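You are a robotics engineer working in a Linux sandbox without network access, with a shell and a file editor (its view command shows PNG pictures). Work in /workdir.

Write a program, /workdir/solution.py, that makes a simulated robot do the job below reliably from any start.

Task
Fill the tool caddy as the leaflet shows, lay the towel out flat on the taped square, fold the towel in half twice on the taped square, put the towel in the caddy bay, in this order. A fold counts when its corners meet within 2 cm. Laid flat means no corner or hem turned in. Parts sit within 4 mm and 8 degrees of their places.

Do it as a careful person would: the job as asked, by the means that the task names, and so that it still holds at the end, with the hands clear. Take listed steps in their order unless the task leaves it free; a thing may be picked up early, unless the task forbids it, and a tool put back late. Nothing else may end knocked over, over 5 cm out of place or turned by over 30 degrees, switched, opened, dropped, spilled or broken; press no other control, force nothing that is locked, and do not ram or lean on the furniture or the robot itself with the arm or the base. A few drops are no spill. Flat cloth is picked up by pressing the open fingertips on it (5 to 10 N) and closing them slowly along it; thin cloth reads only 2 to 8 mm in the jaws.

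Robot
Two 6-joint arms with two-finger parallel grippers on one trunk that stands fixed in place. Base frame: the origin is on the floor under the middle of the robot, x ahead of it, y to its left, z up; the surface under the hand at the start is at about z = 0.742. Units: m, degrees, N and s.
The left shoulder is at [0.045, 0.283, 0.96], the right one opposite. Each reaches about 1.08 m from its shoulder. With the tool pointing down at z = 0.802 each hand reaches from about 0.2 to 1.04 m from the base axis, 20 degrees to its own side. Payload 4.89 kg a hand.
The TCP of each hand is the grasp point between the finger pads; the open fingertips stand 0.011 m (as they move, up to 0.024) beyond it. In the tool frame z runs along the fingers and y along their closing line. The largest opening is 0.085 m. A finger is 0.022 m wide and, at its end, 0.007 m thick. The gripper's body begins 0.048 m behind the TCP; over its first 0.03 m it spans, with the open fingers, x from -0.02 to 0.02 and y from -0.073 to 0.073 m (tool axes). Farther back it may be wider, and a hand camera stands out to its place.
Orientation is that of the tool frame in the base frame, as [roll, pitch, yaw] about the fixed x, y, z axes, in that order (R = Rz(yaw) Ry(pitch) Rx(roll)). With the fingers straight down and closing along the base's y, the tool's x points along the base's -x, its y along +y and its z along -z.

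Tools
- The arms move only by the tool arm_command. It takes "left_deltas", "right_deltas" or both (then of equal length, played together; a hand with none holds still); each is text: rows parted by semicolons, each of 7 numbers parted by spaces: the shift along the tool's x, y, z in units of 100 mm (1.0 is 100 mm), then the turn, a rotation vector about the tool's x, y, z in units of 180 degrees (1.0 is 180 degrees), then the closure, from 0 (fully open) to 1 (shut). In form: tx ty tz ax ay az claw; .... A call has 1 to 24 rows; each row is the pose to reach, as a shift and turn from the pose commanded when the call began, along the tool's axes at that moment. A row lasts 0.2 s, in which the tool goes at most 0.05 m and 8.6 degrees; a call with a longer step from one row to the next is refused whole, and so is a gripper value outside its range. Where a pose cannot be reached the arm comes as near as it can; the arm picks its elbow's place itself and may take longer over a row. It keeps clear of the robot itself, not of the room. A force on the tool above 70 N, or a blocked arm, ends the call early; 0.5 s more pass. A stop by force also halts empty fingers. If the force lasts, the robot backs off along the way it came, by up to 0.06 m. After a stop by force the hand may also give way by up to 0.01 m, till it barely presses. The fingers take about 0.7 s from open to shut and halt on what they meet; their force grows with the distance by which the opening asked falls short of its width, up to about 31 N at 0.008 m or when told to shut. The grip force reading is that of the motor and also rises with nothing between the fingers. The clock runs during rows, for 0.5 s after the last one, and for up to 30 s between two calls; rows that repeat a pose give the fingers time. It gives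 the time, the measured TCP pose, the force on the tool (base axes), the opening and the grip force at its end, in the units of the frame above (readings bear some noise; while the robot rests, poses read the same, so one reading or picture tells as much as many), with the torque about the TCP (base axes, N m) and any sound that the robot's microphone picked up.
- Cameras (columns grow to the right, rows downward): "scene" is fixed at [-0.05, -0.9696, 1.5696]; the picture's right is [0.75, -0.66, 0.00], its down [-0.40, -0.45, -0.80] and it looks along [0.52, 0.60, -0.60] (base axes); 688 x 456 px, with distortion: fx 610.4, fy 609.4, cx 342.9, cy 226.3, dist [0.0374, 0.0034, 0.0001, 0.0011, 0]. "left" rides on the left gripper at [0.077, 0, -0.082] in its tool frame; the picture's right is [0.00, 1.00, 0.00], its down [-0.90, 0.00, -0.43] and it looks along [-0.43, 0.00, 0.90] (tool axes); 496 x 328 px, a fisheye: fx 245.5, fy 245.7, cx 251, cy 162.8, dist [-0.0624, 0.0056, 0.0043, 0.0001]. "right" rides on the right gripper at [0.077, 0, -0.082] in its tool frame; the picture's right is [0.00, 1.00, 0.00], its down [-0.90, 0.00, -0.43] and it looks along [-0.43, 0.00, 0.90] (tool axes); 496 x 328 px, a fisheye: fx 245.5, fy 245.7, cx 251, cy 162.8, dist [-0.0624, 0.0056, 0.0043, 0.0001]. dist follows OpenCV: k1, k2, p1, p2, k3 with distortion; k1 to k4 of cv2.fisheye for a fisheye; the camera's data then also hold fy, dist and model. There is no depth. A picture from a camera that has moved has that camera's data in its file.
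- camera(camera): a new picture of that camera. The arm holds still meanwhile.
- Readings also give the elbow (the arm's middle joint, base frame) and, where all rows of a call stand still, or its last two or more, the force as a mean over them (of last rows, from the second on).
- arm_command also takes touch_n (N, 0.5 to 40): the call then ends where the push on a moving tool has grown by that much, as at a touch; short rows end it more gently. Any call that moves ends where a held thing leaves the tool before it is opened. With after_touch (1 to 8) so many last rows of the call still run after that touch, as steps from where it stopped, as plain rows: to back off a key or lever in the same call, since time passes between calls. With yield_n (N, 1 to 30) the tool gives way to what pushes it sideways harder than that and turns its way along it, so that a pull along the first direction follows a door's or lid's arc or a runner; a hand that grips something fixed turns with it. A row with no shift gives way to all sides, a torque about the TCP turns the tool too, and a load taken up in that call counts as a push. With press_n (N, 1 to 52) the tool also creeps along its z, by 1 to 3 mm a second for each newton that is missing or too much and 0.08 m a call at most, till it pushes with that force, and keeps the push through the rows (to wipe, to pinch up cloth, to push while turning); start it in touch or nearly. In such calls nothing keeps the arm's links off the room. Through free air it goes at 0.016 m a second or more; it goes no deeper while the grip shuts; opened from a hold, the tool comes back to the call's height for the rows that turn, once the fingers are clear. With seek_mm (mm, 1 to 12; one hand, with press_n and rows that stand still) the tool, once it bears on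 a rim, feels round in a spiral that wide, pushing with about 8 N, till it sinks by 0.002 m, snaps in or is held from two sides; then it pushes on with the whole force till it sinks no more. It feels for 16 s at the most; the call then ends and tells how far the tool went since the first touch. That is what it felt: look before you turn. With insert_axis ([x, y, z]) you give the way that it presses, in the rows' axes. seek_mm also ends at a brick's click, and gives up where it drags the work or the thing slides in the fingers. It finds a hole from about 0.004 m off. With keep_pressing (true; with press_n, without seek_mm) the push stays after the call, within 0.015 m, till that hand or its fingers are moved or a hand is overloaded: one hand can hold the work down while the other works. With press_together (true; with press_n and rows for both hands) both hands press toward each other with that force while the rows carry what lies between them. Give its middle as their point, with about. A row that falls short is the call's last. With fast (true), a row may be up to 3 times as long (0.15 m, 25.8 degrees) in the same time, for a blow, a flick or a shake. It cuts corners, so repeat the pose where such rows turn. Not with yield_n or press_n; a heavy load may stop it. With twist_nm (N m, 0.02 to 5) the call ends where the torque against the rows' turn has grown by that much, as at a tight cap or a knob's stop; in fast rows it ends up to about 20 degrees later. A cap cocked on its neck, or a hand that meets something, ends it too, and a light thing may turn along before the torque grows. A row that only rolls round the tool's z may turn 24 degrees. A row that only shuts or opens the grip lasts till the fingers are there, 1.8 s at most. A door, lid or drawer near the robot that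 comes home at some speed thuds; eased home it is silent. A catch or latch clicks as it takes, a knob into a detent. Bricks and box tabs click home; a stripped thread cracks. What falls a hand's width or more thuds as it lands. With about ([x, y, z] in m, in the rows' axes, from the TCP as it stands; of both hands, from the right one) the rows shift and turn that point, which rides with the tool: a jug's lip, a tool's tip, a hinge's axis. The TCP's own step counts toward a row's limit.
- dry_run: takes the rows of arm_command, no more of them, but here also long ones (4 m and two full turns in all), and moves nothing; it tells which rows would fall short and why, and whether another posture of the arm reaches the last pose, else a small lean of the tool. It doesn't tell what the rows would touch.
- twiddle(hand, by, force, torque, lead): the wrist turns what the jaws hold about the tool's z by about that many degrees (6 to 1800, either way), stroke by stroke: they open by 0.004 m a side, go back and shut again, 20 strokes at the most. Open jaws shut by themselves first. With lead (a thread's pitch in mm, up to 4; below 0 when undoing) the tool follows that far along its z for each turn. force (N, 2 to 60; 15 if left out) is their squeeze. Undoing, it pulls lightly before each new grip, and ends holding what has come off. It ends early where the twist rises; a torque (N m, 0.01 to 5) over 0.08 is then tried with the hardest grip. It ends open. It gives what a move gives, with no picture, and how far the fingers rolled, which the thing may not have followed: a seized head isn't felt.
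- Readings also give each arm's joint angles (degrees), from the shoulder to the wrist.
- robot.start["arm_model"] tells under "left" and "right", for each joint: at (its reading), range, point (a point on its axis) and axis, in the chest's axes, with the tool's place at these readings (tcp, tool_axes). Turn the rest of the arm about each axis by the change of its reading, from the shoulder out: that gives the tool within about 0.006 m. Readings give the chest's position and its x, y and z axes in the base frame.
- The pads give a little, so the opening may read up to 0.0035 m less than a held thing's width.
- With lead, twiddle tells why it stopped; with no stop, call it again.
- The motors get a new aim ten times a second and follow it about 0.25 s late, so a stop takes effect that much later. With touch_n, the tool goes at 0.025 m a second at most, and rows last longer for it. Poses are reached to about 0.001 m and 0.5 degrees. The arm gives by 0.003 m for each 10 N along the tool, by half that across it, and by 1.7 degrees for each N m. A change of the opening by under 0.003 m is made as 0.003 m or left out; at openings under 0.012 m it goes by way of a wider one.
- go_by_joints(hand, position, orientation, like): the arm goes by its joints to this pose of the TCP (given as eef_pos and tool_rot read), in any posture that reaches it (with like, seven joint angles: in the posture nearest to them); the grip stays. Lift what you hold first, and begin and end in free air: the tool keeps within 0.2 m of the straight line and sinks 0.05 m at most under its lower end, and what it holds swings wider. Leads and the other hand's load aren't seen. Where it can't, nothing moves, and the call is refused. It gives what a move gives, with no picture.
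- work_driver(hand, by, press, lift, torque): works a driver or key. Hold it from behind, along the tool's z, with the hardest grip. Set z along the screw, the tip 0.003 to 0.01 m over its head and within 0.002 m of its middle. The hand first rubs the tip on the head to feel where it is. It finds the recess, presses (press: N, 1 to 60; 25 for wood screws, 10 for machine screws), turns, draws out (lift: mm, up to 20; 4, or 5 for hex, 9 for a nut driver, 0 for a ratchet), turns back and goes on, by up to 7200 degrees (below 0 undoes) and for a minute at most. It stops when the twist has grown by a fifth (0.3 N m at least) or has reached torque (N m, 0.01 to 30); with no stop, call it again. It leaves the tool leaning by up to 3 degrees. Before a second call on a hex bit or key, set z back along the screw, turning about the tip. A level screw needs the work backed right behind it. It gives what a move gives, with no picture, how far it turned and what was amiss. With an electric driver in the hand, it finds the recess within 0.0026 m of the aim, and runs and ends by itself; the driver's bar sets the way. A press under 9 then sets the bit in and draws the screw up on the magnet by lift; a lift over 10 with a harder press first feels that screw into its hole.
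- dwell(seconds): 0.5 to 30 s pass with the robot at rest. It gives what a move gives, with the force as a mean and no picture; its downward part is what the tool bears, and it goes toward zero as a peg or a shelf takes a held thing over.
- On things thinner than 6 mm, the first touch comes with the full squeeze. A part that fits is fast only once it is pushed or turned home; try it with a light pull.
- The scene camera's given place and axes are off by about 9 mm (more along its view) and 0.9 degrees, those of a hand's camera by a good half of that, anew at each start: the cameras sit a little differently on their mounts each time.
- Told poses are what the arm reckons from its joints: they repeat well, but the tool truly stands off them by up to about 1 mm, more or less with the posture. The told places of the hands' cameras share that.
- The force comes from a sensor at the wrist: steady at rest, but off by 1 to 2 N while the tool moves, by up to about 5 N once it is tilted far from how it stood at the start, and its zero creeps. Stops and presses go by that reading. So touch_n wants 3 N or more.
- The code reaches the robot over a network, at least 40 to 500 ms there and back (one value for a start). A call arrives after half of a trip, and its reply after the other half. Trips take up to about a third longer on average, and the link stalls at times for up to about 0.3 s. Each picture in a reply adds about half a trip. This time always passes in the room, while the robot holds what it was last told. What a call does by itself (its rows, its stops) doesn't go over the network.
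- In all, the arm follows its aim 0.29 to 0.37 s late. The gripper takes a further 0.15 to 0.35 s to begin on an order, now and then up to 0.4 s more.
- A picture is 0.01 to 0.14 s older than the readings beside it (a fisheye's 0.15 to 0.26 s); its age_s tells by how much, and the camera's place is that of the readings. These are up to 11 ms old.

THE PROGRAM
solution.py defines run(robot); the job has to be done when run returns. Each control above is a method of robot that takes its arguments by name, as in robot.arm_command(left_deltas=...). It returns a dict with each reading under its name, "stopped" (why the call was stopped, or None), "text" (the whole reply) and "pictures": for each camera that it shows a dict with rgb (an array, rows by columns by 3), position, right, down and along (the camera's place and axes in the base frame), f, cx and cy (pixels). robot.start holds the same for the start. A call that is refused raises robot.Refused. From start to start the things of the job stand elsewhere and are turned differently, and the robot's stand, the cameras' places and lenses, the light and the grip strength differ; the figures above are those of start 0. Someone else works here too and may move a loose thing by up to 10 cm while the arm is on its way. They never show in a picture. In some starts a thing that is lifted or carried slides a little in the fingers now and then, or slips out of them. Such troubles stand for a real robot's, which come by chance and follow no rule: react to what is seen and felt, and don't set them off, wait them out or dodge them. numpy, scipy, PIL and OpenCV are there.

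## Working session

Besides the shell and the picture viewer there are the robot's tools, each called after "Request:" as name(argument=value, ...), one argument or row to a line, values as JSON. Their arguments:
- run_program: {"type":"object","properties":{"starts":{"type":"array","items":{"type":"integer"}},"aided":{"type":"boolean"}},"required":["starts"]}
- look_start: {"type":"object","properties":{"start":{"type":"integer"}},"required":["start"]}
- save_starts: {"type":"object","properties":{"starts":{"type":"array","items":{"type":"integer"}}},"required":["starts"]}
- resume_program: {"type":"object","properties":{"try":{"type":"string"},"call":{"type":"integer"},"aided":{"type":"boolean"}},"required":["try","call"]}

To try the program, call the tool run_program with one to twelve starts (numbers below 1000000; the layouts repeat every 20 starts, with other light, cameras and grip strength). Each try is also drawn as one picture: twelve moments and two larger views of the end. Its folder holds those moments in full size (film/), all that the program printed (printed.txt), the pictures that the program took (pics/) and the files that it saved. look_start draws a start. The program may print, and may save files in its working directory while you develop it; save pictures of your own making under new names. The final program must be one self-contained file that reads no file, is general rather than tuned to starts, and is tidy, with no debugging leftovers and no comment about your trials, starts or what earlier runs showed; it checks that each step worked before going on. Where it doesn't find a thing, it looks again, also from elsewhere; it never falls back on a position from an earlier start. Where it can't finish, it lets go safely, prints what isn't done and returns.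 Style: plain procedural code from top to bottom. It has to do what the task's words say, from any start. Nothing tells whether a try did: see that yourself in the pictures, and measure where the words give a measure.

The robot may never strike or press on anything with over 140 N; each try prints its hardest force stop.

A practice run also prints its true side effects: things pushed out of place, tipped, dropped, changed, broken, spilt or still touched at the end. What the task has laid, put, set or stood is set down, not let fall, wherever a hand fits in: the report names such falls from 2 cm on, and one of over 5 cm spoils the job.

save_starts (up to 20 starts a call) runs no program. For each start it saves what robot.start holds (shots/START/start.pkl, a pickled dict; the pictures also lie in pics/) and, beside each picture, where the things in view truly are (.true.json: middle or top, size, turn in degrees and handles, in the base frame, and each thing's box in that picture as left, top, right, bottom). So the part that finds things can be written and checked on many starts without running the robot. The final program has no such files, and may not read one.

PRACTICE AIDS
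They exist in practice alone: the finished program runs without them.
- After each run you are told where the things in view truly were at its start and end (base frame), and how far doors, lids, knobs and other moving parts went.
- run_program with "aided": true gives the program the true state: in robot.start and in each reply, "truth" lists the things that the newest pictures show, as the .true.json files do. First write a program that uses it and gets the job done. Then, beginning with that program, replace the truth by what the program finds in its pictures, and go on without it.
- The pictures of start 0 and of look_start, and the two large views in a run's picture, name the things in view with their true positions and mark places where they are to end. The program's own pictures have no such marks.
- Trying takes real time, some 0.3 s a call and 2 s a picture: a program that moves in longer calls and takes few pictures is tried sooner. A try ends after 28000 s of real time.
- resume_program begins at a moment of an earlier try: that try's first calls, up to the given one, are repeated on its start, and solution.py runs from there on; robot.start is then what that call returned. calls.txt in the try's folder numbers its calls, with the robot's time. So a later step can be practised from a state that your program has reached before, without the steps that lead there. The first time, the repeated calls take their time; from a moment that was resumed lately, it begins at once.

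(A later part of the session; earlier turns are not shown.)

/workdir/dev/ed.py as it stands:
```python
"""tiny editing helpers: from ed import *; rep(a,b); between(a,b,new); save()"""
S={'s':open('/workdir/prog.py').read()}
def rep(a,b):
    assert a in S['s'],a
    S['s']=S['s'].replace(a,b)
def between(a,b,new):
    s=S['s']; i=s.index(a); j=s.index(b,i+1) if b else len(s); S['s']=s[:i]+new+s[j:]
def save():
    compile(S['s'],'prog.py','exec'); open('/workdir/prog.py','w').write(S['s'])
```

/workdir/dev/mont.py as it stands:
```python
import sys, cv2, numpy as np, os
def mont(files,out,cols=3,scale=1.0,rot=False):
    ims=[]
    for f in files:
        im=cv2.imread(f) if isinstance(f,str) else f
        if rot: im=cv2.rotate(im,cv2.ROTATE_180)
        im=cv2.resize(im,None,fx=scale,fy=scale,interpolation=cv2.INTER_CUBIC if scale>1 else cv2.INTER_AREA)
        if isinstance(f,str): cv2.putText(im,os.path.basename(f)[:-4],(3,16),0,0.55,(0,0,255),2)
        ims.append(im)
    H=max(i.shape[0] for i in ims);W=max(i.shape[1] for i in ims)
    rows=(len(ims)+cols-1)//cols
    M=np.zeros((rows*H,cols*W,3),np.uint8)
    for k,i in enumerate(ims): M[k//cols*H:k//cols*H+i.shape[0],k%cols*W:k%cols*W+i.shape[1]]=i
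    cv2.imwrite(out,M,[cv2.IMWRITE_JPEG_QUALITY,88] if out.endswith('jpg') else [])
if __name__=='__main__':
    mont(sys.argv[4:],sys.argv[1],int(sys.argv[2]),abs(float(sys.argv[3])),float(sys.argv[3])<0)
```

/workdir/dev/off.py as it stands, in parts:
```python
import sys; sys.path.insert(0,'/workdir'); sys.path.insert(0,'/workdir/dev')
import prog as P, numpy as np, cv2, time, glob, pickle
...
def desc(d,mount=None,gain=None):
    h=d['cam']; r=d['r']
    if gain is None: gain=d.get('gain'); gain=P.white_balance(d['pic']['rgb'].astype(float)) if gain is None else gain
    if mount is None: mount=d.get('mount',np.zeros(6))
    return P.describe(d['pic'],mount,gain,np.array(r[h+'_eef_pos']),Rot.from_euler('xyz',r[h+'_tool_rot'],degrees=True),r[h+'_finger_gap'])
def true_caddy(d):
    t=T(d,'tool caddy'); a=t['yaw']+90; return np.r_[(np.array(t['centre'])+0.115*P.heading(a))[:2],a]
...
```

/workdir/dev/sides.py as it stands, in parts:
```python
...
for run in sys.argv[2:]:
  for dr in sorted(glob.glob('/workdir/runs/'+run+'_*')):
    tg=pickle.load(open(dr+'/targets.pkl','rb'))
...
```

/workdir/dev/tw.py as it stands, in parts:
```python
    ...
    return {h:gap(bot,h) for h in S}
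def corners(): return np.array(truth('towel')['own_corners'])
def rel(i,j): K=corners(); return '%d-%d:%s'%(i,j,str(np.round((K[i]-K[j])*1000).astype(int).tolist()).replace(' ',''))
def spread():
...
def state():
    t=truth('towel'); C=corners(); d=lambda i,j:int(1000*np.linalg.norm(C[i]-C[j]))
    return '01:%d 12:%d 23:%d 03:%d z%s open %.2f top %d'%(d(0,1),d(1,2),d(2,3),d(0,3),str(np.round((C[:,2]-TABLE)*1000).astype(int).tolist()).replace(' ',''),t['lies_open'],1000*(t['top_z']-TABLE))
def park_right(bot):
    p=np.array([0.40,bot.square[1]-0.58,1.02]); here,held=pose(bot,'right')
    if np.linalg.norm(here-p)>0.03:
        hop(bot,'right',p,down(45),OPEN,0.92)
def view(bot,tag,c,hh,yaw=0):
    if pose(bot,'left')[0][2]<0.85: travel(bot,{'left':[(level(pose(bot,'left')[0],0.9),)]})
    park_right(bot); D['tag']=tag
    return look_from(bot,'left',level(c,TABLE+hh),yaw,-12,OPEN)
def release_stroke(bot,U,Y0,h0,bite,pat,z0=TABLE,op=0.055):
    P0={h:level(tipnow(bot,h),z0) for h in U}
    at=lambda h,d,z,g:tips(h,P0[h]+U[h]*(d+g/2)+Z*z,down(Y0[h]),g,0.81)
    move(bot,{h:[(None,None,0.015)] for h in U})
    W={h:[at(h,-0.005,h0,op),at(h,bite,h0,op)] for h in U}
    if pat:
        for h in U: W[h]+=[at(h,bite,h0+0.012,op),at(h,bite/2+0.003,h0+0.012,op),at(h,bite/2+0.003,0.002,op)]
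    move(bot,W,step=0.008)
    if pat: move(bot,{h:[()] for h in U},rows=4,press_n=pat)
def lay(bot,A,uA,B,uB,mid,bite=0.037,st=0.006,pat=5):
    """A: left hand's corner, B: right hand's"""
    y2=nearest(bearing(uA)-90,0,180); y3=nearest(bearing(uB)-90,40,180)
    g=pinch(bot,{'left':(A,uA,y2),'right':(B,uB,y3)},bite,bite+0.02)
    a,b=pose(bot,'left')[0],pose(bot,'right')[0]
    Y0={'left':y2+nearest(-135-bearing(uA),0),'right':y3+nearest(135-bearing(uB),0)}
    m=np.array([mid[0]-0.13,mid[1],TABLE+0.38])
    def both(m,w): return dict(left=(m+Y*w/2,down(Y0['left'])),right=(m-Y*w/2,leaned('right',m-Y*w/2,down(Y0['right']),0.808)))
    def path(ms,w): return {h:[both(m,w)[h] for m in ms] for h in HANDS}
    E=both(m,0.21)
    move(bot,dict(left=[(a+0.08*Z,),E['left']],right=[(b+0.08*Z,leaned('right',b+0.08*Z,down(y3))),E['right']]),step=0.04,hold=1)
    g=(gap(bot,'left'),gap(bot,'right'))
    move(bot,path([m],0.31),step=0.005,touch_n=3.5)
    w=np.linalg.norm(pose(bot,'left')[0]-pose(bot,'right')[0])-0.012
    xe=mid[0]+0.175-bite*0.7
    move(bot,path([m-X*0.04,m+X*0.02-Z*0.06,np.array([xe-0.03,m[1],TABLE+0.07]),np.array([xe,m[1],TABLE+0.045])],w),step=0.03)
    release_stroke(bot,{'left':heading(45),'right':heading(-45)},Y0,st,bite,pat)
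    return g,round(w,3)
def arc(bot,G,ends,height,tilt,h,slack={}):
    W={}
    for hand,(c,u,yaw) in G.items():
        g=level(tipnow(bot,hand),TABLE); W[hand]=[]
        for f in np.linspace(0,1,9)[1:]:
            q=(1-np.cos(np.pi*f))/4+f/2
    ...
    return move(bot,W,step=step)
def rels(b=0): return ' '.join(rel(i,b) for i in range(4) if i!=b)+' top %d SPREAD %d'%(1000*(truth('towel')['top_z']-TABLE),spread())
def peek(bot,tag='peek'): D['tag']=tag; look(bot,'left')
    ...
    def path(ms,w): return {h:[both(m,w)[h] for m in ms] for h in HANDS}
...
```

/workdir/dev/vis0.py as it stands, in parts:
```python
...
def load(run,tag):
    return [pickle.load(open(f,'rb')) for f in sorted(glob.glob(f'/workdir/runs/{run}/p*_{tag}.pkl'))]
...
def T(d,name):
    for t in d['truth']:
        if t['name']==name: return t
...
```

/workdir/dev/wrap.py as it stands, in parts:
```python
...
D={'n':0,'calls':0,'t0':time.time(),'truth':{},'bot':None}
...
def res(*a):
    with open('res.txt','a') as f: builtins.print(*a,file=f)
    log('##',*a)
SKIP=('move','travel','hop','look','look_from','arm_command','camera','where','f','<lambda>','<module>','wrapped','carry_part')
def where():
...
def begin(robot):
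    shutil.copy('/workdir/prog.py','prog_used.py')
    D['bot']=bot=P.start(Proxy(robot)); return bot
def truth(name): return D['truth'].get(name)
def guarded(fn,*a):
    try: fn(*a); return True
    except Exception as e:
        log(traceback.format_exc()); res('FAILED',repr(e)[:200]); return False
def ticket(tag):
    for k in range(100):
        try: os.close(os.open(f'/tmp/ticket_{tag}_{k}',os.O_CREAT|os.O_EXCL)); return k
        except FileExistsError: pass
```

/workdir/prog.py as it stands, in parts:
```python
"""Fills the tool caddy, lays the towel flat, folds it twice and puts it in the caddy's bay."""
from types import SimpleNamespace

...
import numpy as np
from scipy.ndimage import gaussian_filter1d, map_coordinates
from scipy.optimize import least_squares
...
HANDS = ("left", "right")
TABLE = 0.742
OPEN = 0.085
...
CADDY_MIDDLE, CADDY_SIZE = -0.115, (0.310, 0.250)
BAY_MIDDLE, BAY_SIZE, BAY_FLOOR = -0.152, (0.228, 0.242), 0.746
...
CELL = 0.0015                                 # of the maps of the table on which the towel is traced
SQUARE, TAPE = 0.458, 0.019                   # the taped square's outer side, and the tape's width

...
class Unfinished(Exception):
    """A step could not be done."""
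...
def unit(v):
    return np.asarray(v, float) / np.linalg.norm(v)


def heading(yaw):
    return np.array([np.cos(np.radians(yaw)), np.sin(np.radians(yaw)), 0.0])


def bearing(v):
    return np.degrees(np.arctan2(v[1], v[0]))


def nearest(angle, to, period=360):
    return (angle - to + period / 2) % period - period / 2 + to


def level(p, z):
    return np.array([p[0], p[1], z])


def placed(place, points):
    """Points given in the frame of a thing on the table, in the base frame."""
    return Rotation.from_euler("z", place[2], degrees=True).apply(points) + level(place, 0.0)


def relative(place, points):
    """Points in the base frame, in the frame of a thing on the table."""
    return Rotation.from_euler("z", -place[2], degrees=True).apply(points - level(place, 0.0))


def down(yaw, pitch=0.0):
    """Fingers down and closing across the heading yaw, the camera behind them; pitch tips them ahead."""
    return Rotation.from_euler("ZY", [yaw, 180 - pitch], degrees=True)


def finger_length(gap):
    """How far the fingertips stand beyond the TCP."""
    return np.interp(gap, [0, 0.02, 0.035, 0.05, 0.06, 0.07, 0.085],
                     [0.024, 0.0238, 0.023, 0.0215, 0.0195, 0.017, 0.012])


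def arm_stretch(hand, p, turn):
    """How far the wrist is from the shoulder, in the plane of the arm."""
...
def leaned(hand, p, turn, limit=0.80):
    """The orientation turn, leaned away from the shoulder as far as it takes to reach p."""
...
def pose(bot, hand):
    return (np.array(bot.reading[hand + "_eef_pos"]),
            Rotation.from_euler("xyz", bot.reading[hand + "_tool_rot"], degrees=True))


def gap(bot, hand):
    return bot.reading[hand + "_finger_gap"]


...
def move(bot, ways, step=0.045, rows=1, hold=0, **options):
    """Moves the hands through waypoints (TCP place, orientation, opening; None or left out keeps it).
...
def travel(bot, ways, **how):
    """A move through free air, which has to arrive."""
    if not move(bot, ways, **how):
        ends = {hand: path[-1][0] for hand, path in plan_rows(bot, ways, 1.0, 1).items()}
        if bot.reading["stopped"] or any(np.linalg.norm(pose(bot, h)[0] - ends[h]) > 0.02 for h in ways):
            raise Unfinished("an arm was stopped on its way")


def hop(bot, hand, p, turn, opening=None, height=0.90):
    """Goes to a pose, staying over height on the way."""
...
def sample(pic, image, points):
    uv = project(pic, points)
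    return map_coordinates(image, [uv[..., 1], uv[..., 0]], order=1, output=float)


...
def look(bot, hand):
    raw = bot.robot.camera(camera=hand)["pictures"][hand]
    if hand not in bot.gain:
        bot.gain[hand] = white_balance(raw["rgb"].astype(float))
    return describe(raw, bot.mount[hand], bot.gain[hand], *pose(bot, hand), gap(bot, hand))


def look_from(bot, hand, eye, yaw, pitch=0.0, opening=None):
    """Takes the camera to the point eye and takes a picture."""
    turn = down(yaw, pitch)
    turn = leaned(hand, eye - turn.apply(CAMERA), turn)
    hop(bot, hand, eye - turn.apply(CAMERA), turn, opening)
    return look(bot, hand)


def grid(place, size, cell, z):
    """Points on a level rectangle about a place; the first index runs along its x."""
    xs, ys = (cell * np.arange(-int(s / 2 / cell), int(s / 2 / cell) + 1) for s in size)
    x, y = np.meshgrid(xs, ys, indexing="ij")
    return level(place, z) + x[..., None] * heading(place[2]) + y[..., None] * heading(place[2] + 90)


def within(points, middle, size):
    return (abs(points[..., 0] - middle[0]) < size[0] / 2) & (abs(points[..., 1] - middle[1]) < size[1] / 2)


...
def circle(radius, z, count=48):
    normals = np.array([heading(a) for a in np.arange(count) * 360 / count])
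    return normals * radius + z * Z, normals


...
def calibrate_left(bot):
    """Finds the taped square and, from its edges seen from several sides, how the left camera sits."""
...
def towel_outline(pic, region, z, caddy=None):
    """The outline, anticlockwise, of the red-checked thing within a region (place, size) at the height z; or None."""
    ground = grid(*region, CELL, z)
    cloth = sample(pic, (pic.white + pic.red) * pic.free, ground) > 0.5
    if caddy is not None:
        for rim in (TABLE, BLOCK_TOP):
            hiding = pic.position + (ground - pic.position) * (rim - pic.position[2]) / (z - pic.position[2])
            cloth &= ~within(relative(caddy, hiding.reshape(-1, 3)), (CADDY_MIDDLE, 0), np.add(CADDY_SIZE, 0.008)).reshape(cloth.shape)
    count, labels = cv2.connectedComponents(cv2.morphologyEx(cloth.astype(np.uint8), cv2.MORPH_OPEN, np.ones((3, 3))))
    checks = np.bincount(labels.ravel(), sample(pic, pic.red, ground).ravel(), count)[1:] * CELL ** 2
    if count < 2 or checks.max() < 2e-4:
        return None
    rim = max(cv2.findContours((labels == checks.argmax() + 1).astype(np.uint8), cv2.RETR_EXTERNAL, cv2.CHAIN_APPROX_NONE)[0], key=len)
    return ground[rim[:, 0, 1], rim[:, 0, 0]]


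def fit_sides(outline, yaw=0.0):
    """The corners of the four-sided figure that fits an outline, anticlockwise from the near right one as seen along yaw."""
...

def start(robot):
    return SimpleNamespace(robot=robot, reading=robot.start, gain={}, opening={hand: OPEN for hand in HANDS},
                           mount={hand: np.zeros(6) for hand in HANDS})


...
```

```bash
cd /workdir; python3 - <<'E'
import sys; sys.path.insert(0,'dev')
from off import *
import json
for s in range(7,20):
    t={}
    for f in glob.glob('shots/%d/pics/*.true.json'%s):
        J=json.load(open(f)); J=J if isinstance(J,list) else J.get('things',J)
        t.update({x['name']:x for x in J})
    sq=np.array(t['taped square']['top']); lf=t.get('grinding kit leaflet'); cd=t['tool caddy']
    def box(o,sz): 
        if o is None: return np.zeros((4,3))
        return np.array([np.array(o['centre'])+a*sz[0]/2*P.heading(o['yaw'])+b*sz[1]/2*P.heading(o['yaw']+90) for a in(-1,1) for b in(-1,1)])-sq
    L=box(lf,(0.42,0.193)); C=box(cd,(0.25,0.31)); L=L[np.argsort(-L[:,1])[:2]]; C=C[np.argsort(-C[:,1])[:2]]
    print(s,sq[:2],'leaf',np.round(L[:,:2]*1000).astype(int).tolist(),'caddy',np.round(C[:,:2]*1000).astype(int).tolist(),cd['yaw']+90,'bay',np.round((np.array(t['caddy bay']['top'])-sq)[:2]*1000),'reach %.3f'%np.hypot(sq[0]+0.16-0.06,sq[1]-0.145+0.42))
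E
python3 -c "
import cv2,numpy as np
cv2.imwrite('v/a.png',np.hstack([cv2.imread('runs/025_start69/film/'+f) for f in ('06_47s.png','07_53s.png')]))"; grep -nE 'release_stroke|lay2' runs/024_start69/log.txt | cut -c1-200
```

```text
7 [0.65 0.11] leaf [[0, 0], [0, 0]] caddy [[-172, -220], [133, -274]] -10.0 bay [ -77. -363.] reach 0.843
8 [0.6  0.21] leaf [[192, -194], [383, -217]] caddy [[64, -251], [-245, -267]] 3.0 bay [-121. -386.] reach 0.852
9 [0.55 0.21] leaf [[328, -204], [140, -247]] caddy [[-186, -271], [124, -271]] 0.0 bay [ -68. -396.] reach 0.811
10 [0.7  0.11] leaf [[357, -234], [165, -244]] caddy [[-217, -252], [92, -274]] -4.0 bay [-107. -385.] reach 0.888
11 [0.6  0.26] leaf [[358, -275], [165, -279]] caddy [[-238, -261], [72, -267]] -1.0 bay [-121. -388.] reach 0.881
12 [0.5  0.26] leaf [[180, -269], [372, -279]] caddy [[-185, -252], [124, -274]] -4.0 bay [ -76. -386.] reach 0.804
13 [0.55 0.11] leaf [[170, -243], [363, -256]] caddy [[63, -240], [-245, -278]] 7.0 bay [-113. -387.] reach 0.755
14 [0.65 0.21] leaf [[320, -246], [130, -283]] caddy [[85, -247], [-224, -263]] 3.0 bay [-100. -382.] reach 0.893
15 [0.55 0.31] leaf [[317, -162], [126, -185]] caddy [[-220, -258], [90, -258]] 0.0 bay [-102. -383.] reach 0.874
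16 [0.6  0.16] leaf [[319, -178], [132, -228]] caddy [[-195, -266], [115, -276]] -2.0 bay [ -80. -395.] reach 0.824
17 [0.7  0.26] leaf [[255, -216], [442, -263]] caddy [[102, -254], [-207, -276]] 4.0 bay [ -80. -392.] reach 0.962
18 [0.65 0.31] leaf [[216, -170], [406, -201]] caddy [[105, -258], [-205, -264]] 1.0 bay [ -84. -387.] reach 0.951
19 [0.65 0.26] leaf [[0, 0], [0, 0]] caddy [[-242, -270], [68, -270]] 0.0 bay [-123. -395.] reach 0.921
20: 19   33.0   97 lay2               l [0.4061,0.3198,1.1194] F[-0.4,-0.3,0.4] gap 0.0015 g28 | r [0.4058,0.103,1.1191] F[-0.3,1.1,-1.2] gap 0.0020 g28  
21: 20   35.6  110 lay2               l [0.4069,0.3508,1.1214] F[-0.1,-2.7,0.3] gap 0.0015 g28 | r [0.4066,0.0707,1.1206] F[-0.4,2.7,0.1] gap 0.0024 g27 {'touch_n': 3.5} ["stopped in row 9 (left hand)
22: 21   41.2  145 lay2               l [0.6834,0.3476,0.7854] F[-0.5,0.1,0.4] gap 0.0015 g28 | r [0.6857,0.0777,0.788] F[-0.9,1.0,0.2] gap 0.0020 g28  
23: 22   42.8  155 release_stroke     l [0.6834,0.3476,0.7855] F[-0.4,0.2,0.0] gap 0.0147 g0 | r [0.6857,0.0777,0.788] F[-0.4,0.9,0.4] gap 0.0152 g0  
24: 23   45.6  169 release_stroke     l [0.7289,0.3939,0.7683] F[-0.8,-0.2,0.3] gap 0.0557 g0 | r [0.7318,0.0323,0.7687] F[-1.2,1.2,-0.4] gap 0.0548 g0  
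```

View /workdir/v/a.png

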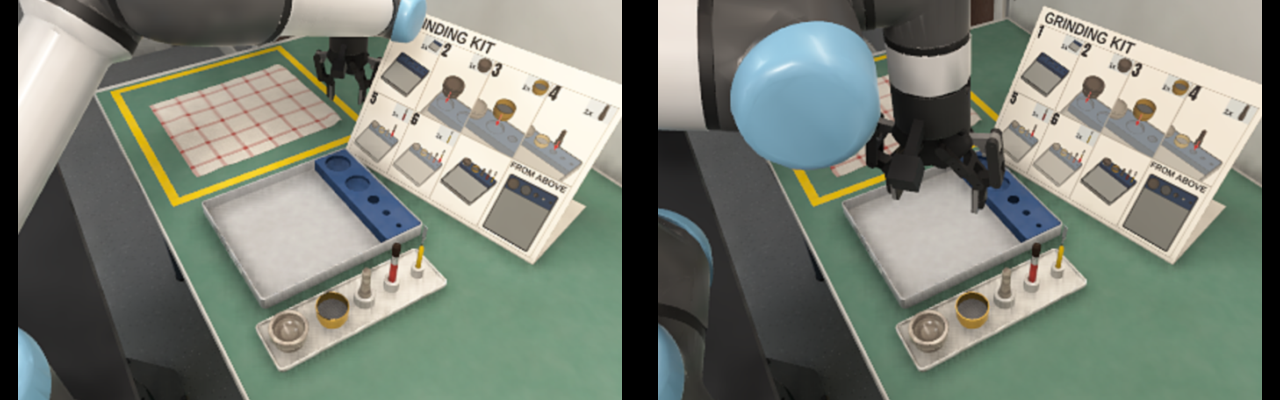

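```bash
cd /workdir
python3 - <<'E'
import sys; sys.path.insert(0,'dev')
from ed import *
between("def start(robot):","    return SimpleNamespace(robot",'''def resampled(outline):
    """The outline smoothed, with its points CELL apart."""
    ring = gaussian_filter1d(outline, 1.0, axis=0, mode="wrap")
    ring = np.r_[ring, ring[:1]]
    run = np.r_[0, np.linalg.norm(np.diff(ring, axis=0), axis=1).cumsum()]
    return np.array([np.interp(np.arange(0, run[-1], CELL), run, v) for v in ring.T]).T


def find_corners(outline):
    """The points of an outline that may be the towel's own corners, in the outline's order.

    Each has its tip, its inward bearing, its place on the outline, how much of the tip is missing, and a score.
    """
    before, after = (np.roll(outline, k, axis=0) - outline for k in (16, -16))
    angles = np.degrees(np.arctan2(np.cross(after, before)[:, 2], np.sum(after * before, axis=1))) % 360
    corners = []
    for i in np.flatnonzero((angles < 130) & (angles == minimum_filter1d(angles, 29, mode="wrap"))):
        arms = [np.take(outline, i + side * np.arange(7, 23), axis=0, mode="wrap") for side in (-1, 1)]
        ways = [unit(arm[8:].mean(axis=0) - arm[:8].mean(axis=0)) for arm in arms]
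        bend = sum(np.cross(arm - arm.mean(axis=0), way)[:, 2].std() for arm, way in zip(arms, ways))
        angle = (bearing(ways[0]) - bearing(ways[1])) % 360
        back = np.linalg.lstsq(np.c_[ways[0], -ways[1]], arms[1].mean(axis=0) - arms[0].mean(axis=0), rcond=None)[0]
        blunt = np.linalg.norm(arms[0].mean(axis=0) + back[0] * ways[0] - outline, axis=1).min()
        corners.append(SimpleNamespace(tip=outline[i], inward=bearing(ways[1]) + angle / 2, index=i, blunt=blunt,
                                       score=1 - abs(angle - 88) / 60 - bend / 0.004 - min(blunt, 0.012) / 0.03))
    return corners


def find_hem(outline):
    """The two corners most likely to be the ends of one free hem, the right one first; and their score."""
    best = None, None, -np.inf
    for first, second in permutations(find_corners(outline), 2):
        count = (second.index - first.index) % len(outline)
        hem = np.take(outline, first.index + np.arange(count + 1), axis=0, mode="wrap")[:, :2].astype(np.float32)
        hull = cv2.convexHull(hem)
        notch = max(cv2.pointPolygonTest(hull, tuple(map(float, p)), True) for p in hem[::3])
        facing = np.sin(np.radians(bearing(second.tip - first.tip)))
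        score = (first.score + second.score + min(facing, 0.5) - notch / 0.03
                 - max(0.23 - count * CELL, count * CELL - 0.30, 0) / 0.06)
        if score > best[2]:
            best = first, second, score
    return best


def start(robot):
''')
rep("from types import","from itertools import permutations\nfrom types import")
rep("gaussian_filter1d, map_coordinates","gaussian_filter1d, map_coordinates, minimum_filter1d")
rep("    return ground[rim[:, 0, 1], rim[:, 0, 0]]","    return resampled(ground[rim[:, 0, 1], rim[:, 0, 0]])")
save()
E
cat > dev/hem.py <<'E'
import sys,os; sys.path.insert(0,'/workdir/dev')
from off import *
ims=[]; half=float(sys.argv[1]); cols=int(sys.argv[2]); px=int(sys.argv[3])
for a in sys.argv[4:]:
    run,tag,*ix=a.split(':')
    for dr in sorted(glob.glob('/workdir/runs/'+run),key=lambda s:int(s.split('start')[1])):
        ds=load(dr.split('/')[-1],tag)
        if ix and ds: ds=[ds[int(ix[0])]]
        for d in ds:
            p=desc(d); t=T(d,'towel')
            if not t: continue
            c=t['centre']; cd=true_caddy(d) if T(d,'tool caddy') else None
            o=P.towel_outline(p,((c[0],c[1],0),(0.6,0.6)),P.TABLE+0.002,cd)
            if o is None: continue
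            g=P.grid((c[0],c[1],180),(2*half,2*half),2*half/px,P.TABLE+0.002)
            im=(np.stack([P.sample(p,p.rgb[...,k],g) for k in (2,1,0)],-1)*210).clip(0,255).astype(np.uint8).copy()
            uv=lambda q:(int((half-(q[1]-c[1]))*px/2/half),int((half-(q[0]-c[0]))*px/2/half))
            cv2.polylines(im,[np.array([uv(q) for q in o])],True,(0,255,255),1)
            for k in P.find_corners(o):
                cv2.line(im,uv(k.tip),uv(k.tip+0.03*P.heading(k.inward)),(255,0,0),1); cv2.putText(im,'%.1f'%k.score,uv(k.tip),0,0.4,(0,0,0),1)
            A,B,s=P.find_hem(o); K=np.array(t['own_corners']); msg=''
            for k,col in ((A,(0,0,255)),(B,(255,0,255))):
                if k is None: continue
                cv2.circle(im,uv(k.tip),5,col,2); e=np.linalg.norm((K-k.tip)[:,:2],axis=1); msg+=' c%d e%.0f b%.0f s%.2f in%.0f'%(e.argmin(),1000*e.min(),1000*k.blunt,k.score,k.inward%360)
            print(dr.split('/')[-1],tag,'%.2f'%s,msg,'len %.0f'%((B.index-A.index)%len(o)*1.5 if A else 0))
            cv2.putText(im,dr.split('start')[1]+' '+tag,(3,12),0,0.45,(0,0,0),1); ims.append(im)
mont(ims,'/workdir/v/a.png',cols,1)
E
python3 dev/hem.py 0.2 5 240 '017_*:heap:0' '017_start4[467]:flat:0' '024_start65:flat' '024_start88:flat' '024_start90:flat' '017_start4[02]:dragged'
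```

```text
017_start40 heap 2.02  c3 e0 b2 s0.85 in135 c2 e23 b4 s0.73 in298 len 266
017_start41 heap 2.00  c3 e3 b3 s0.76 in151 c2 e3 b1 s0.78 in301 len 297
017_start42 heap 1.39  c3 e15 b1 s0.29 in138 c2 e6 b5 s0.66 in286 len 274
017_start43 heap 2.04  c3 e2 b3 s0.76 in128 c2 e4 b1 s0.85 in294 len 297
017_start44 heap 1.90  c3 e3 b3 s0.71 in121 c2 e2 b2 s0.77 in293 len 296
017_start45 heap 1.88  c3 e0 b3 s0.75 in123 c2 e2 b2 s0.69 in314 len 298
017_start46 heap 1.48  c3 e1 b2 s0.43 in111 c2 e16 b6 s0.61 in282 len 272
017_start47 heap 1.92  c3 e1 b1 s0.65 in125 c2 e1 b0 s0.83 in290 len 296
017_start48 heap 2.05  c3 e1 b2 s0.73 in129 c2 e4 b1 s0.90 in302 len 294
017_start49 heap 2.06  c3 e2 b3 s0.77 in125 c2 e2 b2 s0.84 in291 len 300
017_start50 heap 2.03  c3 e2 b3 s0.75 in106 c2 e3 b2 s0.83 in278 len 298
017_start51 heap 1.79  c3 e2 b4 s0.75 in158 c2 e1 b2 s0.81 in295 len 273
017_start46 flat -1.18  c0 e3 b2 s0.44 in112 c2 e21 b9 s0.06 in222 len 388
017_start47 flat 0.21  c2 e22 b6 s0.29 in199 c3 e9 b0 s0.16 in303 len 261
024_start65 flat 1.75  c3 e21 b6 s0.64 in139 c2 e1 b3 s0.69 in183 len 268
024_start88 flat 1.07  c3 e32 b8 s0.41 in215 c1 e3 b1 s0.68 in234 len 285
017_start40 dragged 1.87  c3 e1 b3 s0.78 in174 c2 e23 b6 s0.64 in291 len 276
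017_start42 dragged 1.80  c3 e1 b1 s0.79 in132 c2 e5 b3 s0.57 in288 len 297
```

View /workdir/v/a.png

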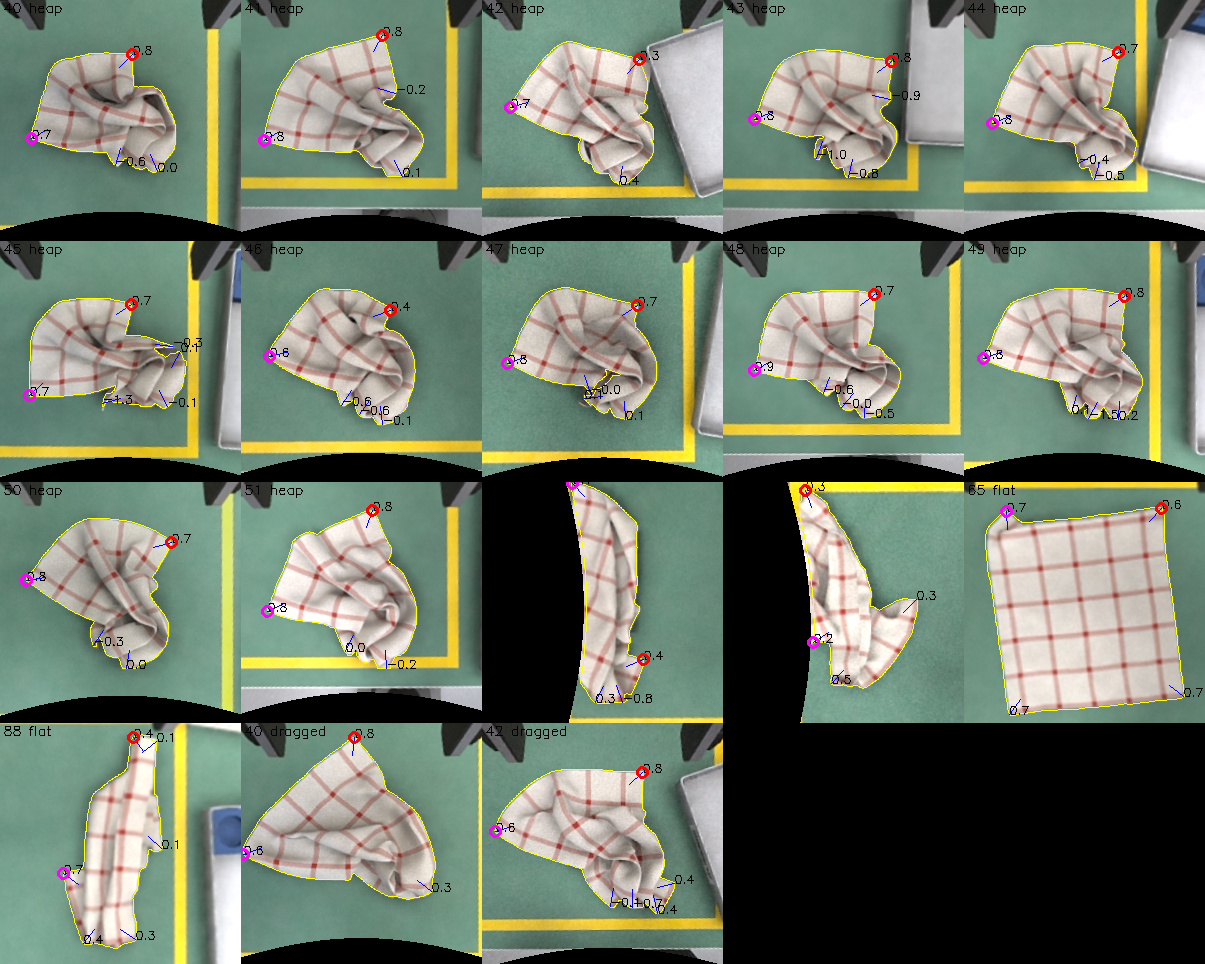

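```bash
cd /workdir; python3 - <<'E'
import sys; sys.path.insert(0,'dev')
from ed import *
rep("""    best = None, None, -np.inf
""","""    best = SimpleNamespace(score=-np.inf)
""")
rep('''"""The two corners most likely to be the ends of one free hem, the right one first; and their score."""''','''"""The two corners, one for each hand, that are most likely the ends of one free hem facing away from the robot."""''')
rep("""        if score > best[2]:
            best = first, second, score
""","""        if score > best.score:
            best = SimpleNamespace(ends={"right": first, "left": second}, length=count * CELL, score=score)
""")
rep("""SQUARE, TAPE =""","""TOWEL = (0.350, 0.290)
BITE = 0.037                                  # how far from its tip a corner of the towel is pinched
SQUARE, TAPE =""")
between("def start(robot):","    return SimpleNamespace(robot",'''def park_right(bot):
    """Draws the right hand back toward the robot, then aside."""
    here, turn = pose(bot, "right")
    rest = np.array([0.40, bot.square[1] - 0.58, 1.02])
    if np.linalg.norm(here - rest) > 0.03:
        high = level(here, max(here[2], 0.92))
        back = np.array([min(here[0], max(0.45, bot.square[0] - 0.05)), here[1], high[2]])
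        travel(bot, {"right": [(high, leaned("right", high, turn)), (back, down(45)), (rest, down(45), OPEN)]})


def view_towel(bot, middle, height):
    """The towel's outline as seen from above a point; or None."""
    park_right(bot)
    pic = look_from(bot, "left", level(middle, TABLE + height), 0, -12, OPEN)
    return towel_outline(pic, ((*middle[:2], 0), (0.7, 0.7)), TABLE + 0.002, bot.caddy)


def find_towel(bot, around, height):
    """The towel's outline as seen from straight above it. Looks where it is expected, then all over the square."""
    for shift in ((0, 0, 0), None, (-0.12, -0.12, 0), (0.12, 0.12, 0), (0.12, -0.12, 0), (-0.12, 0.12, 0)):
        middle = around if shift is None or not any(shift) else placed(bot.square, shift)
        outline = view_towel(bot, middle, height if shift == (0, 0, 0) else 0.46)
        for _ in range(3):
            if outline is None:
                break
            seen = (outline.min(axis=0) + outline.max(axis=0)) / 2
            if np.linalg.norm((seen - middle)[:2]) < 0.035:
                return outline
            middle, outline = seen, view_towel(bot, seen, height)
    raise Unfinished("the towel was not found")


# ---------------------------------------------------------------- handling cloth

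def tips(hand, point, turn, opening=0.0):
    """The waypoint that has the fingertips on both sides of point, pitched no more than the reach demands."""
    def stretch(turn):
        return arm_stretch(hand, point - 0.022 * turn.apply(Z), turn)

    for angle in range(0, 46, 2):
        pitched = min((turn * Rotation.from_euler("y", side * angle, degrees=True) for side in (1, -1)), key=stretch)
        if stretch(pitched) < 0.803:
            break
    low = 0.011 * abs(pitched.apply(X)[2]) + (opening / 2 + 0.007) * abs(pitched.apply(Y)[2])
    return point - finger_length(opening) * pitched.apply(Z) + low * Z, pitched, opening


def fingertips(bot, hand):
    tcp, turn = pose(bot, hand)
    return tcp + finger_length(gap(bot, hand)) * turn.apply(Z)


def rise(bot, hands, height):
    """Lifts the hands straight up till their fingertips are that far over the table."""
    ways = {}
    for hand in hands:
        tcp, turn = pose(bot, hand)
        tcp[2] = max(tcp[2], TABLE + height + 0.024)
        ways[hand] = [(tcp, leaned(hand, tcp, turn, 0.812))]
    travel(bot, ways, step=0.03)


def load(bot, hand):
    """The force on a hand along its fingers, and the torque about the line between its fingertips' middles."""
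    turn = pose(bot, hand)[1]
    force, torque = (turn.inv().apply(bot.reading[hand + name]) for name in ("_ft_force", "_torque"))
    return np.array([force[2], torque[0] + 0.022 * force[1]])


def press_evenly(bot, hands, span):
    """Presses the open fingertips down, rolling each hand until both of them bear."""
    idle = {hand: load(bot, hand) for hand in hands}
    rolls = dict.fromkeys(hands, 0.0)
    for _ in range(7):
        move(bot, {hand: [(None, pose(bot, hand)[1] * Rotation.from_euler("x", rolls[hand], degrees=True))]
                   for hand in hands}, hold=2, press_n=PRESS)
        for hand in hands:
            force, torque = load(bot, hand) - idle[hand]
            uneven = np.clip(torque / (max(-force, 4.0) * span / 2), -1, 1)
            if abs(uneven) < 0.5:
                rolls[hand] = 0.0
            else:
                rolls[hand] = np.clip(2 * rolls[hand], -1.6, 1.6) if uneven * rolls[hand] > 0 else 0.4 * uneven
        if not any(rolls.values()):
            return


def hover(bot, spots, opening):
    """Brings the open fingers over spots: hand -> (point between the fingertips, yaw)."""
    rise(bot, spots, 0.10)
    ways = {}
    for hand, (point, yaw) in spots.items():
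        way = [tips(hand, level(point, z), down(yaw), opening) for z in (0.91 if hand == "right" else 0.85, point[2] + 0.06)]
        ways[hand] = way
    travel(bot, ways)


def pinch(bot, spots, opening, drifts):
    """Presses the hovering fingers on the cloth and closes them while the hands drift. Gives what the jaws read."""
    move(bot, {hand: [tips(hand, point + z * Z, down(yaw), opening) for z in (0.03, 0.012, 0.005, 0.003)]
               for hand, (point, yaw) in spots.items()}, hold=3)
    press_evenly(bot, spots, opening + 0.007)
    move(bot, {hand: [(pose(bot, hand)[0] + drifts[hand], None, 0.0)] for hand in spots},
         rows=int(opening / 0.007), hold=4, press_n=PRESS)
    return {hand: gap(bot, hand) for hand in spots}


def holds_cloth(bot, hands):
    return all(bot.opening[hand] == 0 and gap(bot, hand) > 0.0008 for hand in hands)


def stroke_out(bot, grips, length):
    """Lets go of cloth and smooths it out with the trailing finger. grips: hand -> (bearing of the stroke, yaw)."""
    starts = {hand: level(fingertips(bot, hand), TABLE + 0.006) for hand in grips}
    move(bot, {hand: [(None, None, 0.015)] for hand in grips})
    move(bot, {hand: [tips(hand, starts[hand] + (run + 0.0275) * heading(way), down(yaw), 0.055) for run in (-0.005, length)]
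               for hand, (way, yaw) in grips.items()}, step=0.008)
    rise(bot, grips, 0.06)


def pull_corner(bot, corner, shift):
    """Lifts the cloth behind a corner, so that the tip hangs free, and lays it down further on, tip outward."""
    inward, yaw = heading(corner.inward), nearest(corner.inward - 90, 0, 180)
    spots = {"left": (level(corner.tip + 0.062 * inward, TABLE + 0.002), yaw)}
    hover(bot, spots, 0.05)
    pinch(bot, spots, 0.05, {"left": 0.0})
    start = spots["left"][0]
    way = [start + 0.09 * Z, start + shift - 0.05 * inward + 0.08 * Z, start + shift + 0.015 * Z]
    move(bot, {"left": [tips("left", point, down(yaw)) for point in way]}, step=0.02)
    move(bot, {"left": [(None, None, 0.014), (None, None, 0.03)]}, rows=3)
    rise(bot, ["left"], 0.06)


def spread(bot, corners, middle):
    """Lifts the towel by two neighbouring corners, pulls their hem taut and lays the towel out around middle."""
    ends = {"left": (45, -45), "right": (-45, 45)}
    yaws = {hand: ends[hand][1] + nearest(corner.inward + 180 - ends[hand][0], 0) for hand, corner in corners.items()}
    opening, missed = BITE + 0.02, HANDS
    for deeper in (0.0, 0.005):
        spots = {hand: (level(corners[hand].tip + (BITE + deeper - opening / 2) * heading(corners[hand].inward), TABLE),
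                        yaws[hand]) for hand in missed}
        hover(bot, spots, opening)
        pinch(bot, spots, opening, {hand: opening / 2 * heading(corners[hand].inward) for hand in missed})
        missed = [hand for hand in missed if not holds_cloth(bot, [hand])]
        if not missed:
            break
    if not missed:
        rise(bot, HANDS, 0.07)
    if not holds_cloth(bot, HANDS):
        stroke_out(bot, {hand: (corners[hand].inward + 180, yaws[hand]) for hand in HANDS}, BITE)
        return

    def apart(points, width):
        return {hand: [tips(hand, point + side * width / 2 * Y, down(ends[hand][1])) for point in points]
                for hand, side in zip(HANDS, (1, -1))}

    high = np.array([max(middle[0] - 0.11, 0.40), middle[1], TABLE + 0.36])
    end = level(middle + (TOWEL[0] / 2 - 0.7 * BITE) * X, TABLE + 0.021)
    move(bot, apart([high], 0.22), step=0.04, hold=1)
    move(bot, apart([high], 0.31), step=0.005, touch_n=3.5)
    width = np.linalg.norm(fingertips(bot, "left") - fingertips(bot, "right")) - 0.012
    move(bot, apart([high - 0.04 * X, high + 0.02 * X - 0.06 * Z, end - 0.03 * X + 0.025 * Z, end], width), step=0.03)
    stroke_out(bot, ends, BITE)


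def fold(bot, spots, opening, way, half, ends, drag):
    """Pinches the towel on its middle line, lifts it till both halves hang, and lays them down together along way."""
    hover(bot, spots, opening)
    pinch(bot, spots, opening, dict.fromkeys(spots, 0.0))
    top = (half + 0.025) * Z
    move(bot, {hand: [tips(hand, p, down(yaw)) for p in (point + 0.06 * Z, point + top, ends[hand] - (half + drag + 0.008) * way + top)]
               for hand, (point, yaw) in spots.items()}, step=0.025, hold=4)
    move(bot, {hand: [tips(hand, p, down(yaw)) for p in (ends[hand] - drag * way + 0.021 * Z, ends[hand] + 0.011 * Z)]
               for hand, (_, yaw) in spots.items()}, step=0.02)
    move(bot, {hand: [(None, None, 0.014), (pose(bot, hand)[0] + 0.035 * way, None, 0.05)] for hand in spots}, rows=4, hold=1)
    rise(bot, spots, 0.06)


def start(robot):
''')
rep("BITE = 0.037 ","PRESS = 7                                     # of the fingertips on cloth, in N\nBITE = 0.037 ")
save()
s=open('dev/hem.py').read()
s=s.replace("A,B,s=P.find_hem(o);","H=P.find_hem(o); s=H.score; A,B=(H.ends['right'],H.ends['left']) if s>-99 else (None,None);")
open('dev/hem.py','w').write(s)
s=open('dev/wrap.py').read()
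s=s.replace("'wrapped','carry_part')","'wrapped','carry_part','rise','view_towel','<dictcomp>','spy')")
open('dev/wrap.py','w').write(s)
E
cat > dev/t2.py <<'E'
"""dev helpers for the towel code in prog.py"""
import sys; sys.path.insert(0,'/workdir/dev')
from wrap import *
from prog import *
def corners(): return np.array(truth('towel')['own_corners'])
def mm(v): return str(np.round(np.array(v)*1000).astype(int).tolist()).replace(' ','')
def rel(i,j): K=corners(); return '%d-%d:%s'%(i,j,mm(K[i]-K[j]))
def spreadof(): K=corners(); return int(1000*max(np.linalg.norm(a-b) for a in K for b in K))
def state():
    t=truth('towel'); C=corners(); d=lambda i,j:int(1000*np.linalg.norm(C[i]-C[j]))
    return '01:%d 12:%d 23:%d 03:%d z%s open %.2f top %d'%(d(0,1),d(1,2),d(2,3),d(0,3),mm(C[:,2]-TABLE),t['lies_open'],1000*(t['top_z']-TABLE))
def rels(b=1): return ' '.join(rel(i,b) for i in range(4) if i!=b)+' top %d SPREAD %d'%(1000*(truth('towel')['top_z']-TABLE),spreadof())
def peek(bot,tag='peek'): D['tag']=tag; look(bot,'left')
def tcaddy():
    t=truth('tool caddy'); a=t['yaw']+90; return np.r_[(np.array(t['centre'])+0.115*heading(a))[:2],a]
def seen(bot,tag,c,h): D['tag']=tag; return P.find_towel(bot,c,h)
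def spy_pinch():
    """logs how far the corners moved in each pinch"""
    orig=P.pinch
    def spy(bot,spots,opening,drifts):
        K=corners(); g=orig(bot,spots,opening,drifts); msg=' '.join('%s%.1f'%(h[0],1000*g[h]) for h in g)
        if D.get('spy'): peek(bot,'pinched'); msg+=' moved '+mm((corners()-K)[:,:2])
        res('   pinch',msg); return g
    P.pinch=spy
def resume(robot,square,caddy=None):
    bot=begin(robot); bot.square=np.array(square,float); bot.caddy=caddy
    for h in HANDS: bot.opening[h]=0.0 if gap(bot,h)<0.009 else min(OPEN,gap(bot,h))
    return bot
E
cat > solution.py <<'E'
import sys; sys.path.insert(0,'/workdir/dev')
from t2 import *
# fold1: inset op drag | fold2: at op drag press | carry: bite
PAR=[(0.04,0.05,0.04, 0.090,0.06,0.02,7, 0.016),
     (0.04,0.05,0.04, 0.090,0.07,0.02,7, 0.016),
     (0.04,0.05,0.04, 0.090,0.06,0.05,10, 0.012),
     (0.033,0.05,0.04, 0.080,0.06,0.02,7, 0.020),
     (0.033,0.05,0.04, 0.100,0.06,0.02,7, 0.012),
     (0.033,0.05,0.04, 0.090,0.07,0.05,10, 0.020)]
def job(bot):
    k=ticket('i'); Q=PAR[k%6]; res(k,Q); inset,op1,drag1,at2,op2,drag2,press2,bite3=Q
    spy_pinch()
    hop(bot,'right',np.array([0.40,-0.40,1.05]),down(45))
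    calibrate_left(bot); sq=level(bot.square,TABLE); bot.caddy=tcaddy(); mid=sq+[-0.02,0.04,0]
    o=seen(bot,'heap',sq-[0.07,0.06,0],0.35); hem=find_hem(o)
    tip=relative(bot.caddy,hem.ends['right'].tip); near=within(tip,(CADDY_MIDDLE,0),np.add(CADDY_SIZE,0.10))
    res('heap %.2f len %.3f'%(hem.score,hem.length),near)
    if near or hem.length<0.283:
        P.pull_corner(bot,hem.ends['left'],0.08*heading(85) if near else 0.04*heading(85))
        o=seen(bot,'pulled',o.mean(axis=0)+0.04*Y,0.35); hem=find_hem(o); K=corners()
        res('pulled %.2f len %.3f'%(hem.score,hem.length),mm(K[2]-hem.ends['left'].tip),mm(K[3]-hem.ends['right'].tip))
    P.spread(bot,hem.ends,mid)
    K=fit_sides(seen(bot,'flat',mid,0.45)); res('lay',state(),'at',mm(K.mean(axis=0)-mid))
    if truth('towel')['lies_open']<0.93: return
    D['spy']=1
    ex=unit(K[1]-K[0]+K[2]-K[3]); ey=np.cross(Z,ex); a0=bearing(ex)
    M={'left':K[3]+ex*0.172-ey*inset+0.001*Z,'right':K[0]+ex*0.172+ey*inset+0.001*Z}; c=(M['left']+M['right'])/2
    E=np.array([max(0.63,sq[0]-0.01),c[1],c[2]])
    P.fold(bot,{'left':(M['left'],a0-90),'right':(M['right'],a0+90)},op1,ex,0.175,{h:M[h]-c+E for h in M},drag1)
    K=fit_sides(seen(bot,'fold1',E-0.08*X,0.32)); res(' f1',rel(2,1),rel(3,0),state()[-6:],'w',mm([np.linalg.norm(K[1]-K[0]),np.linalg.norm(K[2]-K[3])]))
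    A,B=(K[0]+K[3])/2,(K[1]+K[2])/2; ex=unit(B-A); ey=np.cross(Z,ex); m=A+ex*at2+0.003*Z
    P.PRESS=press2
    P.fold(bot,{'left':(m,bearing(ex))},op2,-ey,0.145,{'left':m-ey*0.09},drag2)
    P.PRESS=7
    K=fit_sides(seen(bot,'fold2',m-ey*0.02,0.26)); res(' f2',rels())
    e=(K[0]+K[1])/2; ex=unit(K[1]-K[0]); u=np.cross(Z,ex); op=bite3+0.025
    spots={'left':(e+u*(bite3-op/2+0.002)+0.006*Z,bearing(ex))}
    P.hover(bot,spots,op); P.pinch(bot,spots,op,{'left':u*op/2})
    p=level(fingertips(bot,'left'),TABLE); by=nearest(bot.caddy[2],0,90); v=heading(by-90); bay=placed(bot.caddy,[BAY_MIDDLE,0,TABLE])
    end=bay+v*0.06; tp=lambda q,z:tips('left',level(q,TABLE+z),down(by))
    move(bot,{'left':[tips('left',p-u*0.02+0.03*Z,down(bearing(ex))),tp(end-v*0.23,0.06),tp(end-v*0.06,0.06),tp(end,0.02)]},step=0.02); g=gap(bot,'left')
    move(bot,{'left':[(None,None,0.016),(pose(bot,'left')[0]+v*0.01,None,0.025)]},rows=4,hold=1)
    rise(bot,['left'],0.14); D['tag']='bay'; look_from(bot,'left',bay+0.3*Z,0,-12,OPEN); res(' bay',g,rels())
def run(robot):
    guarded(job,begin(robot))
E
python3 -c "import prog"
```

```text
(no output)
```

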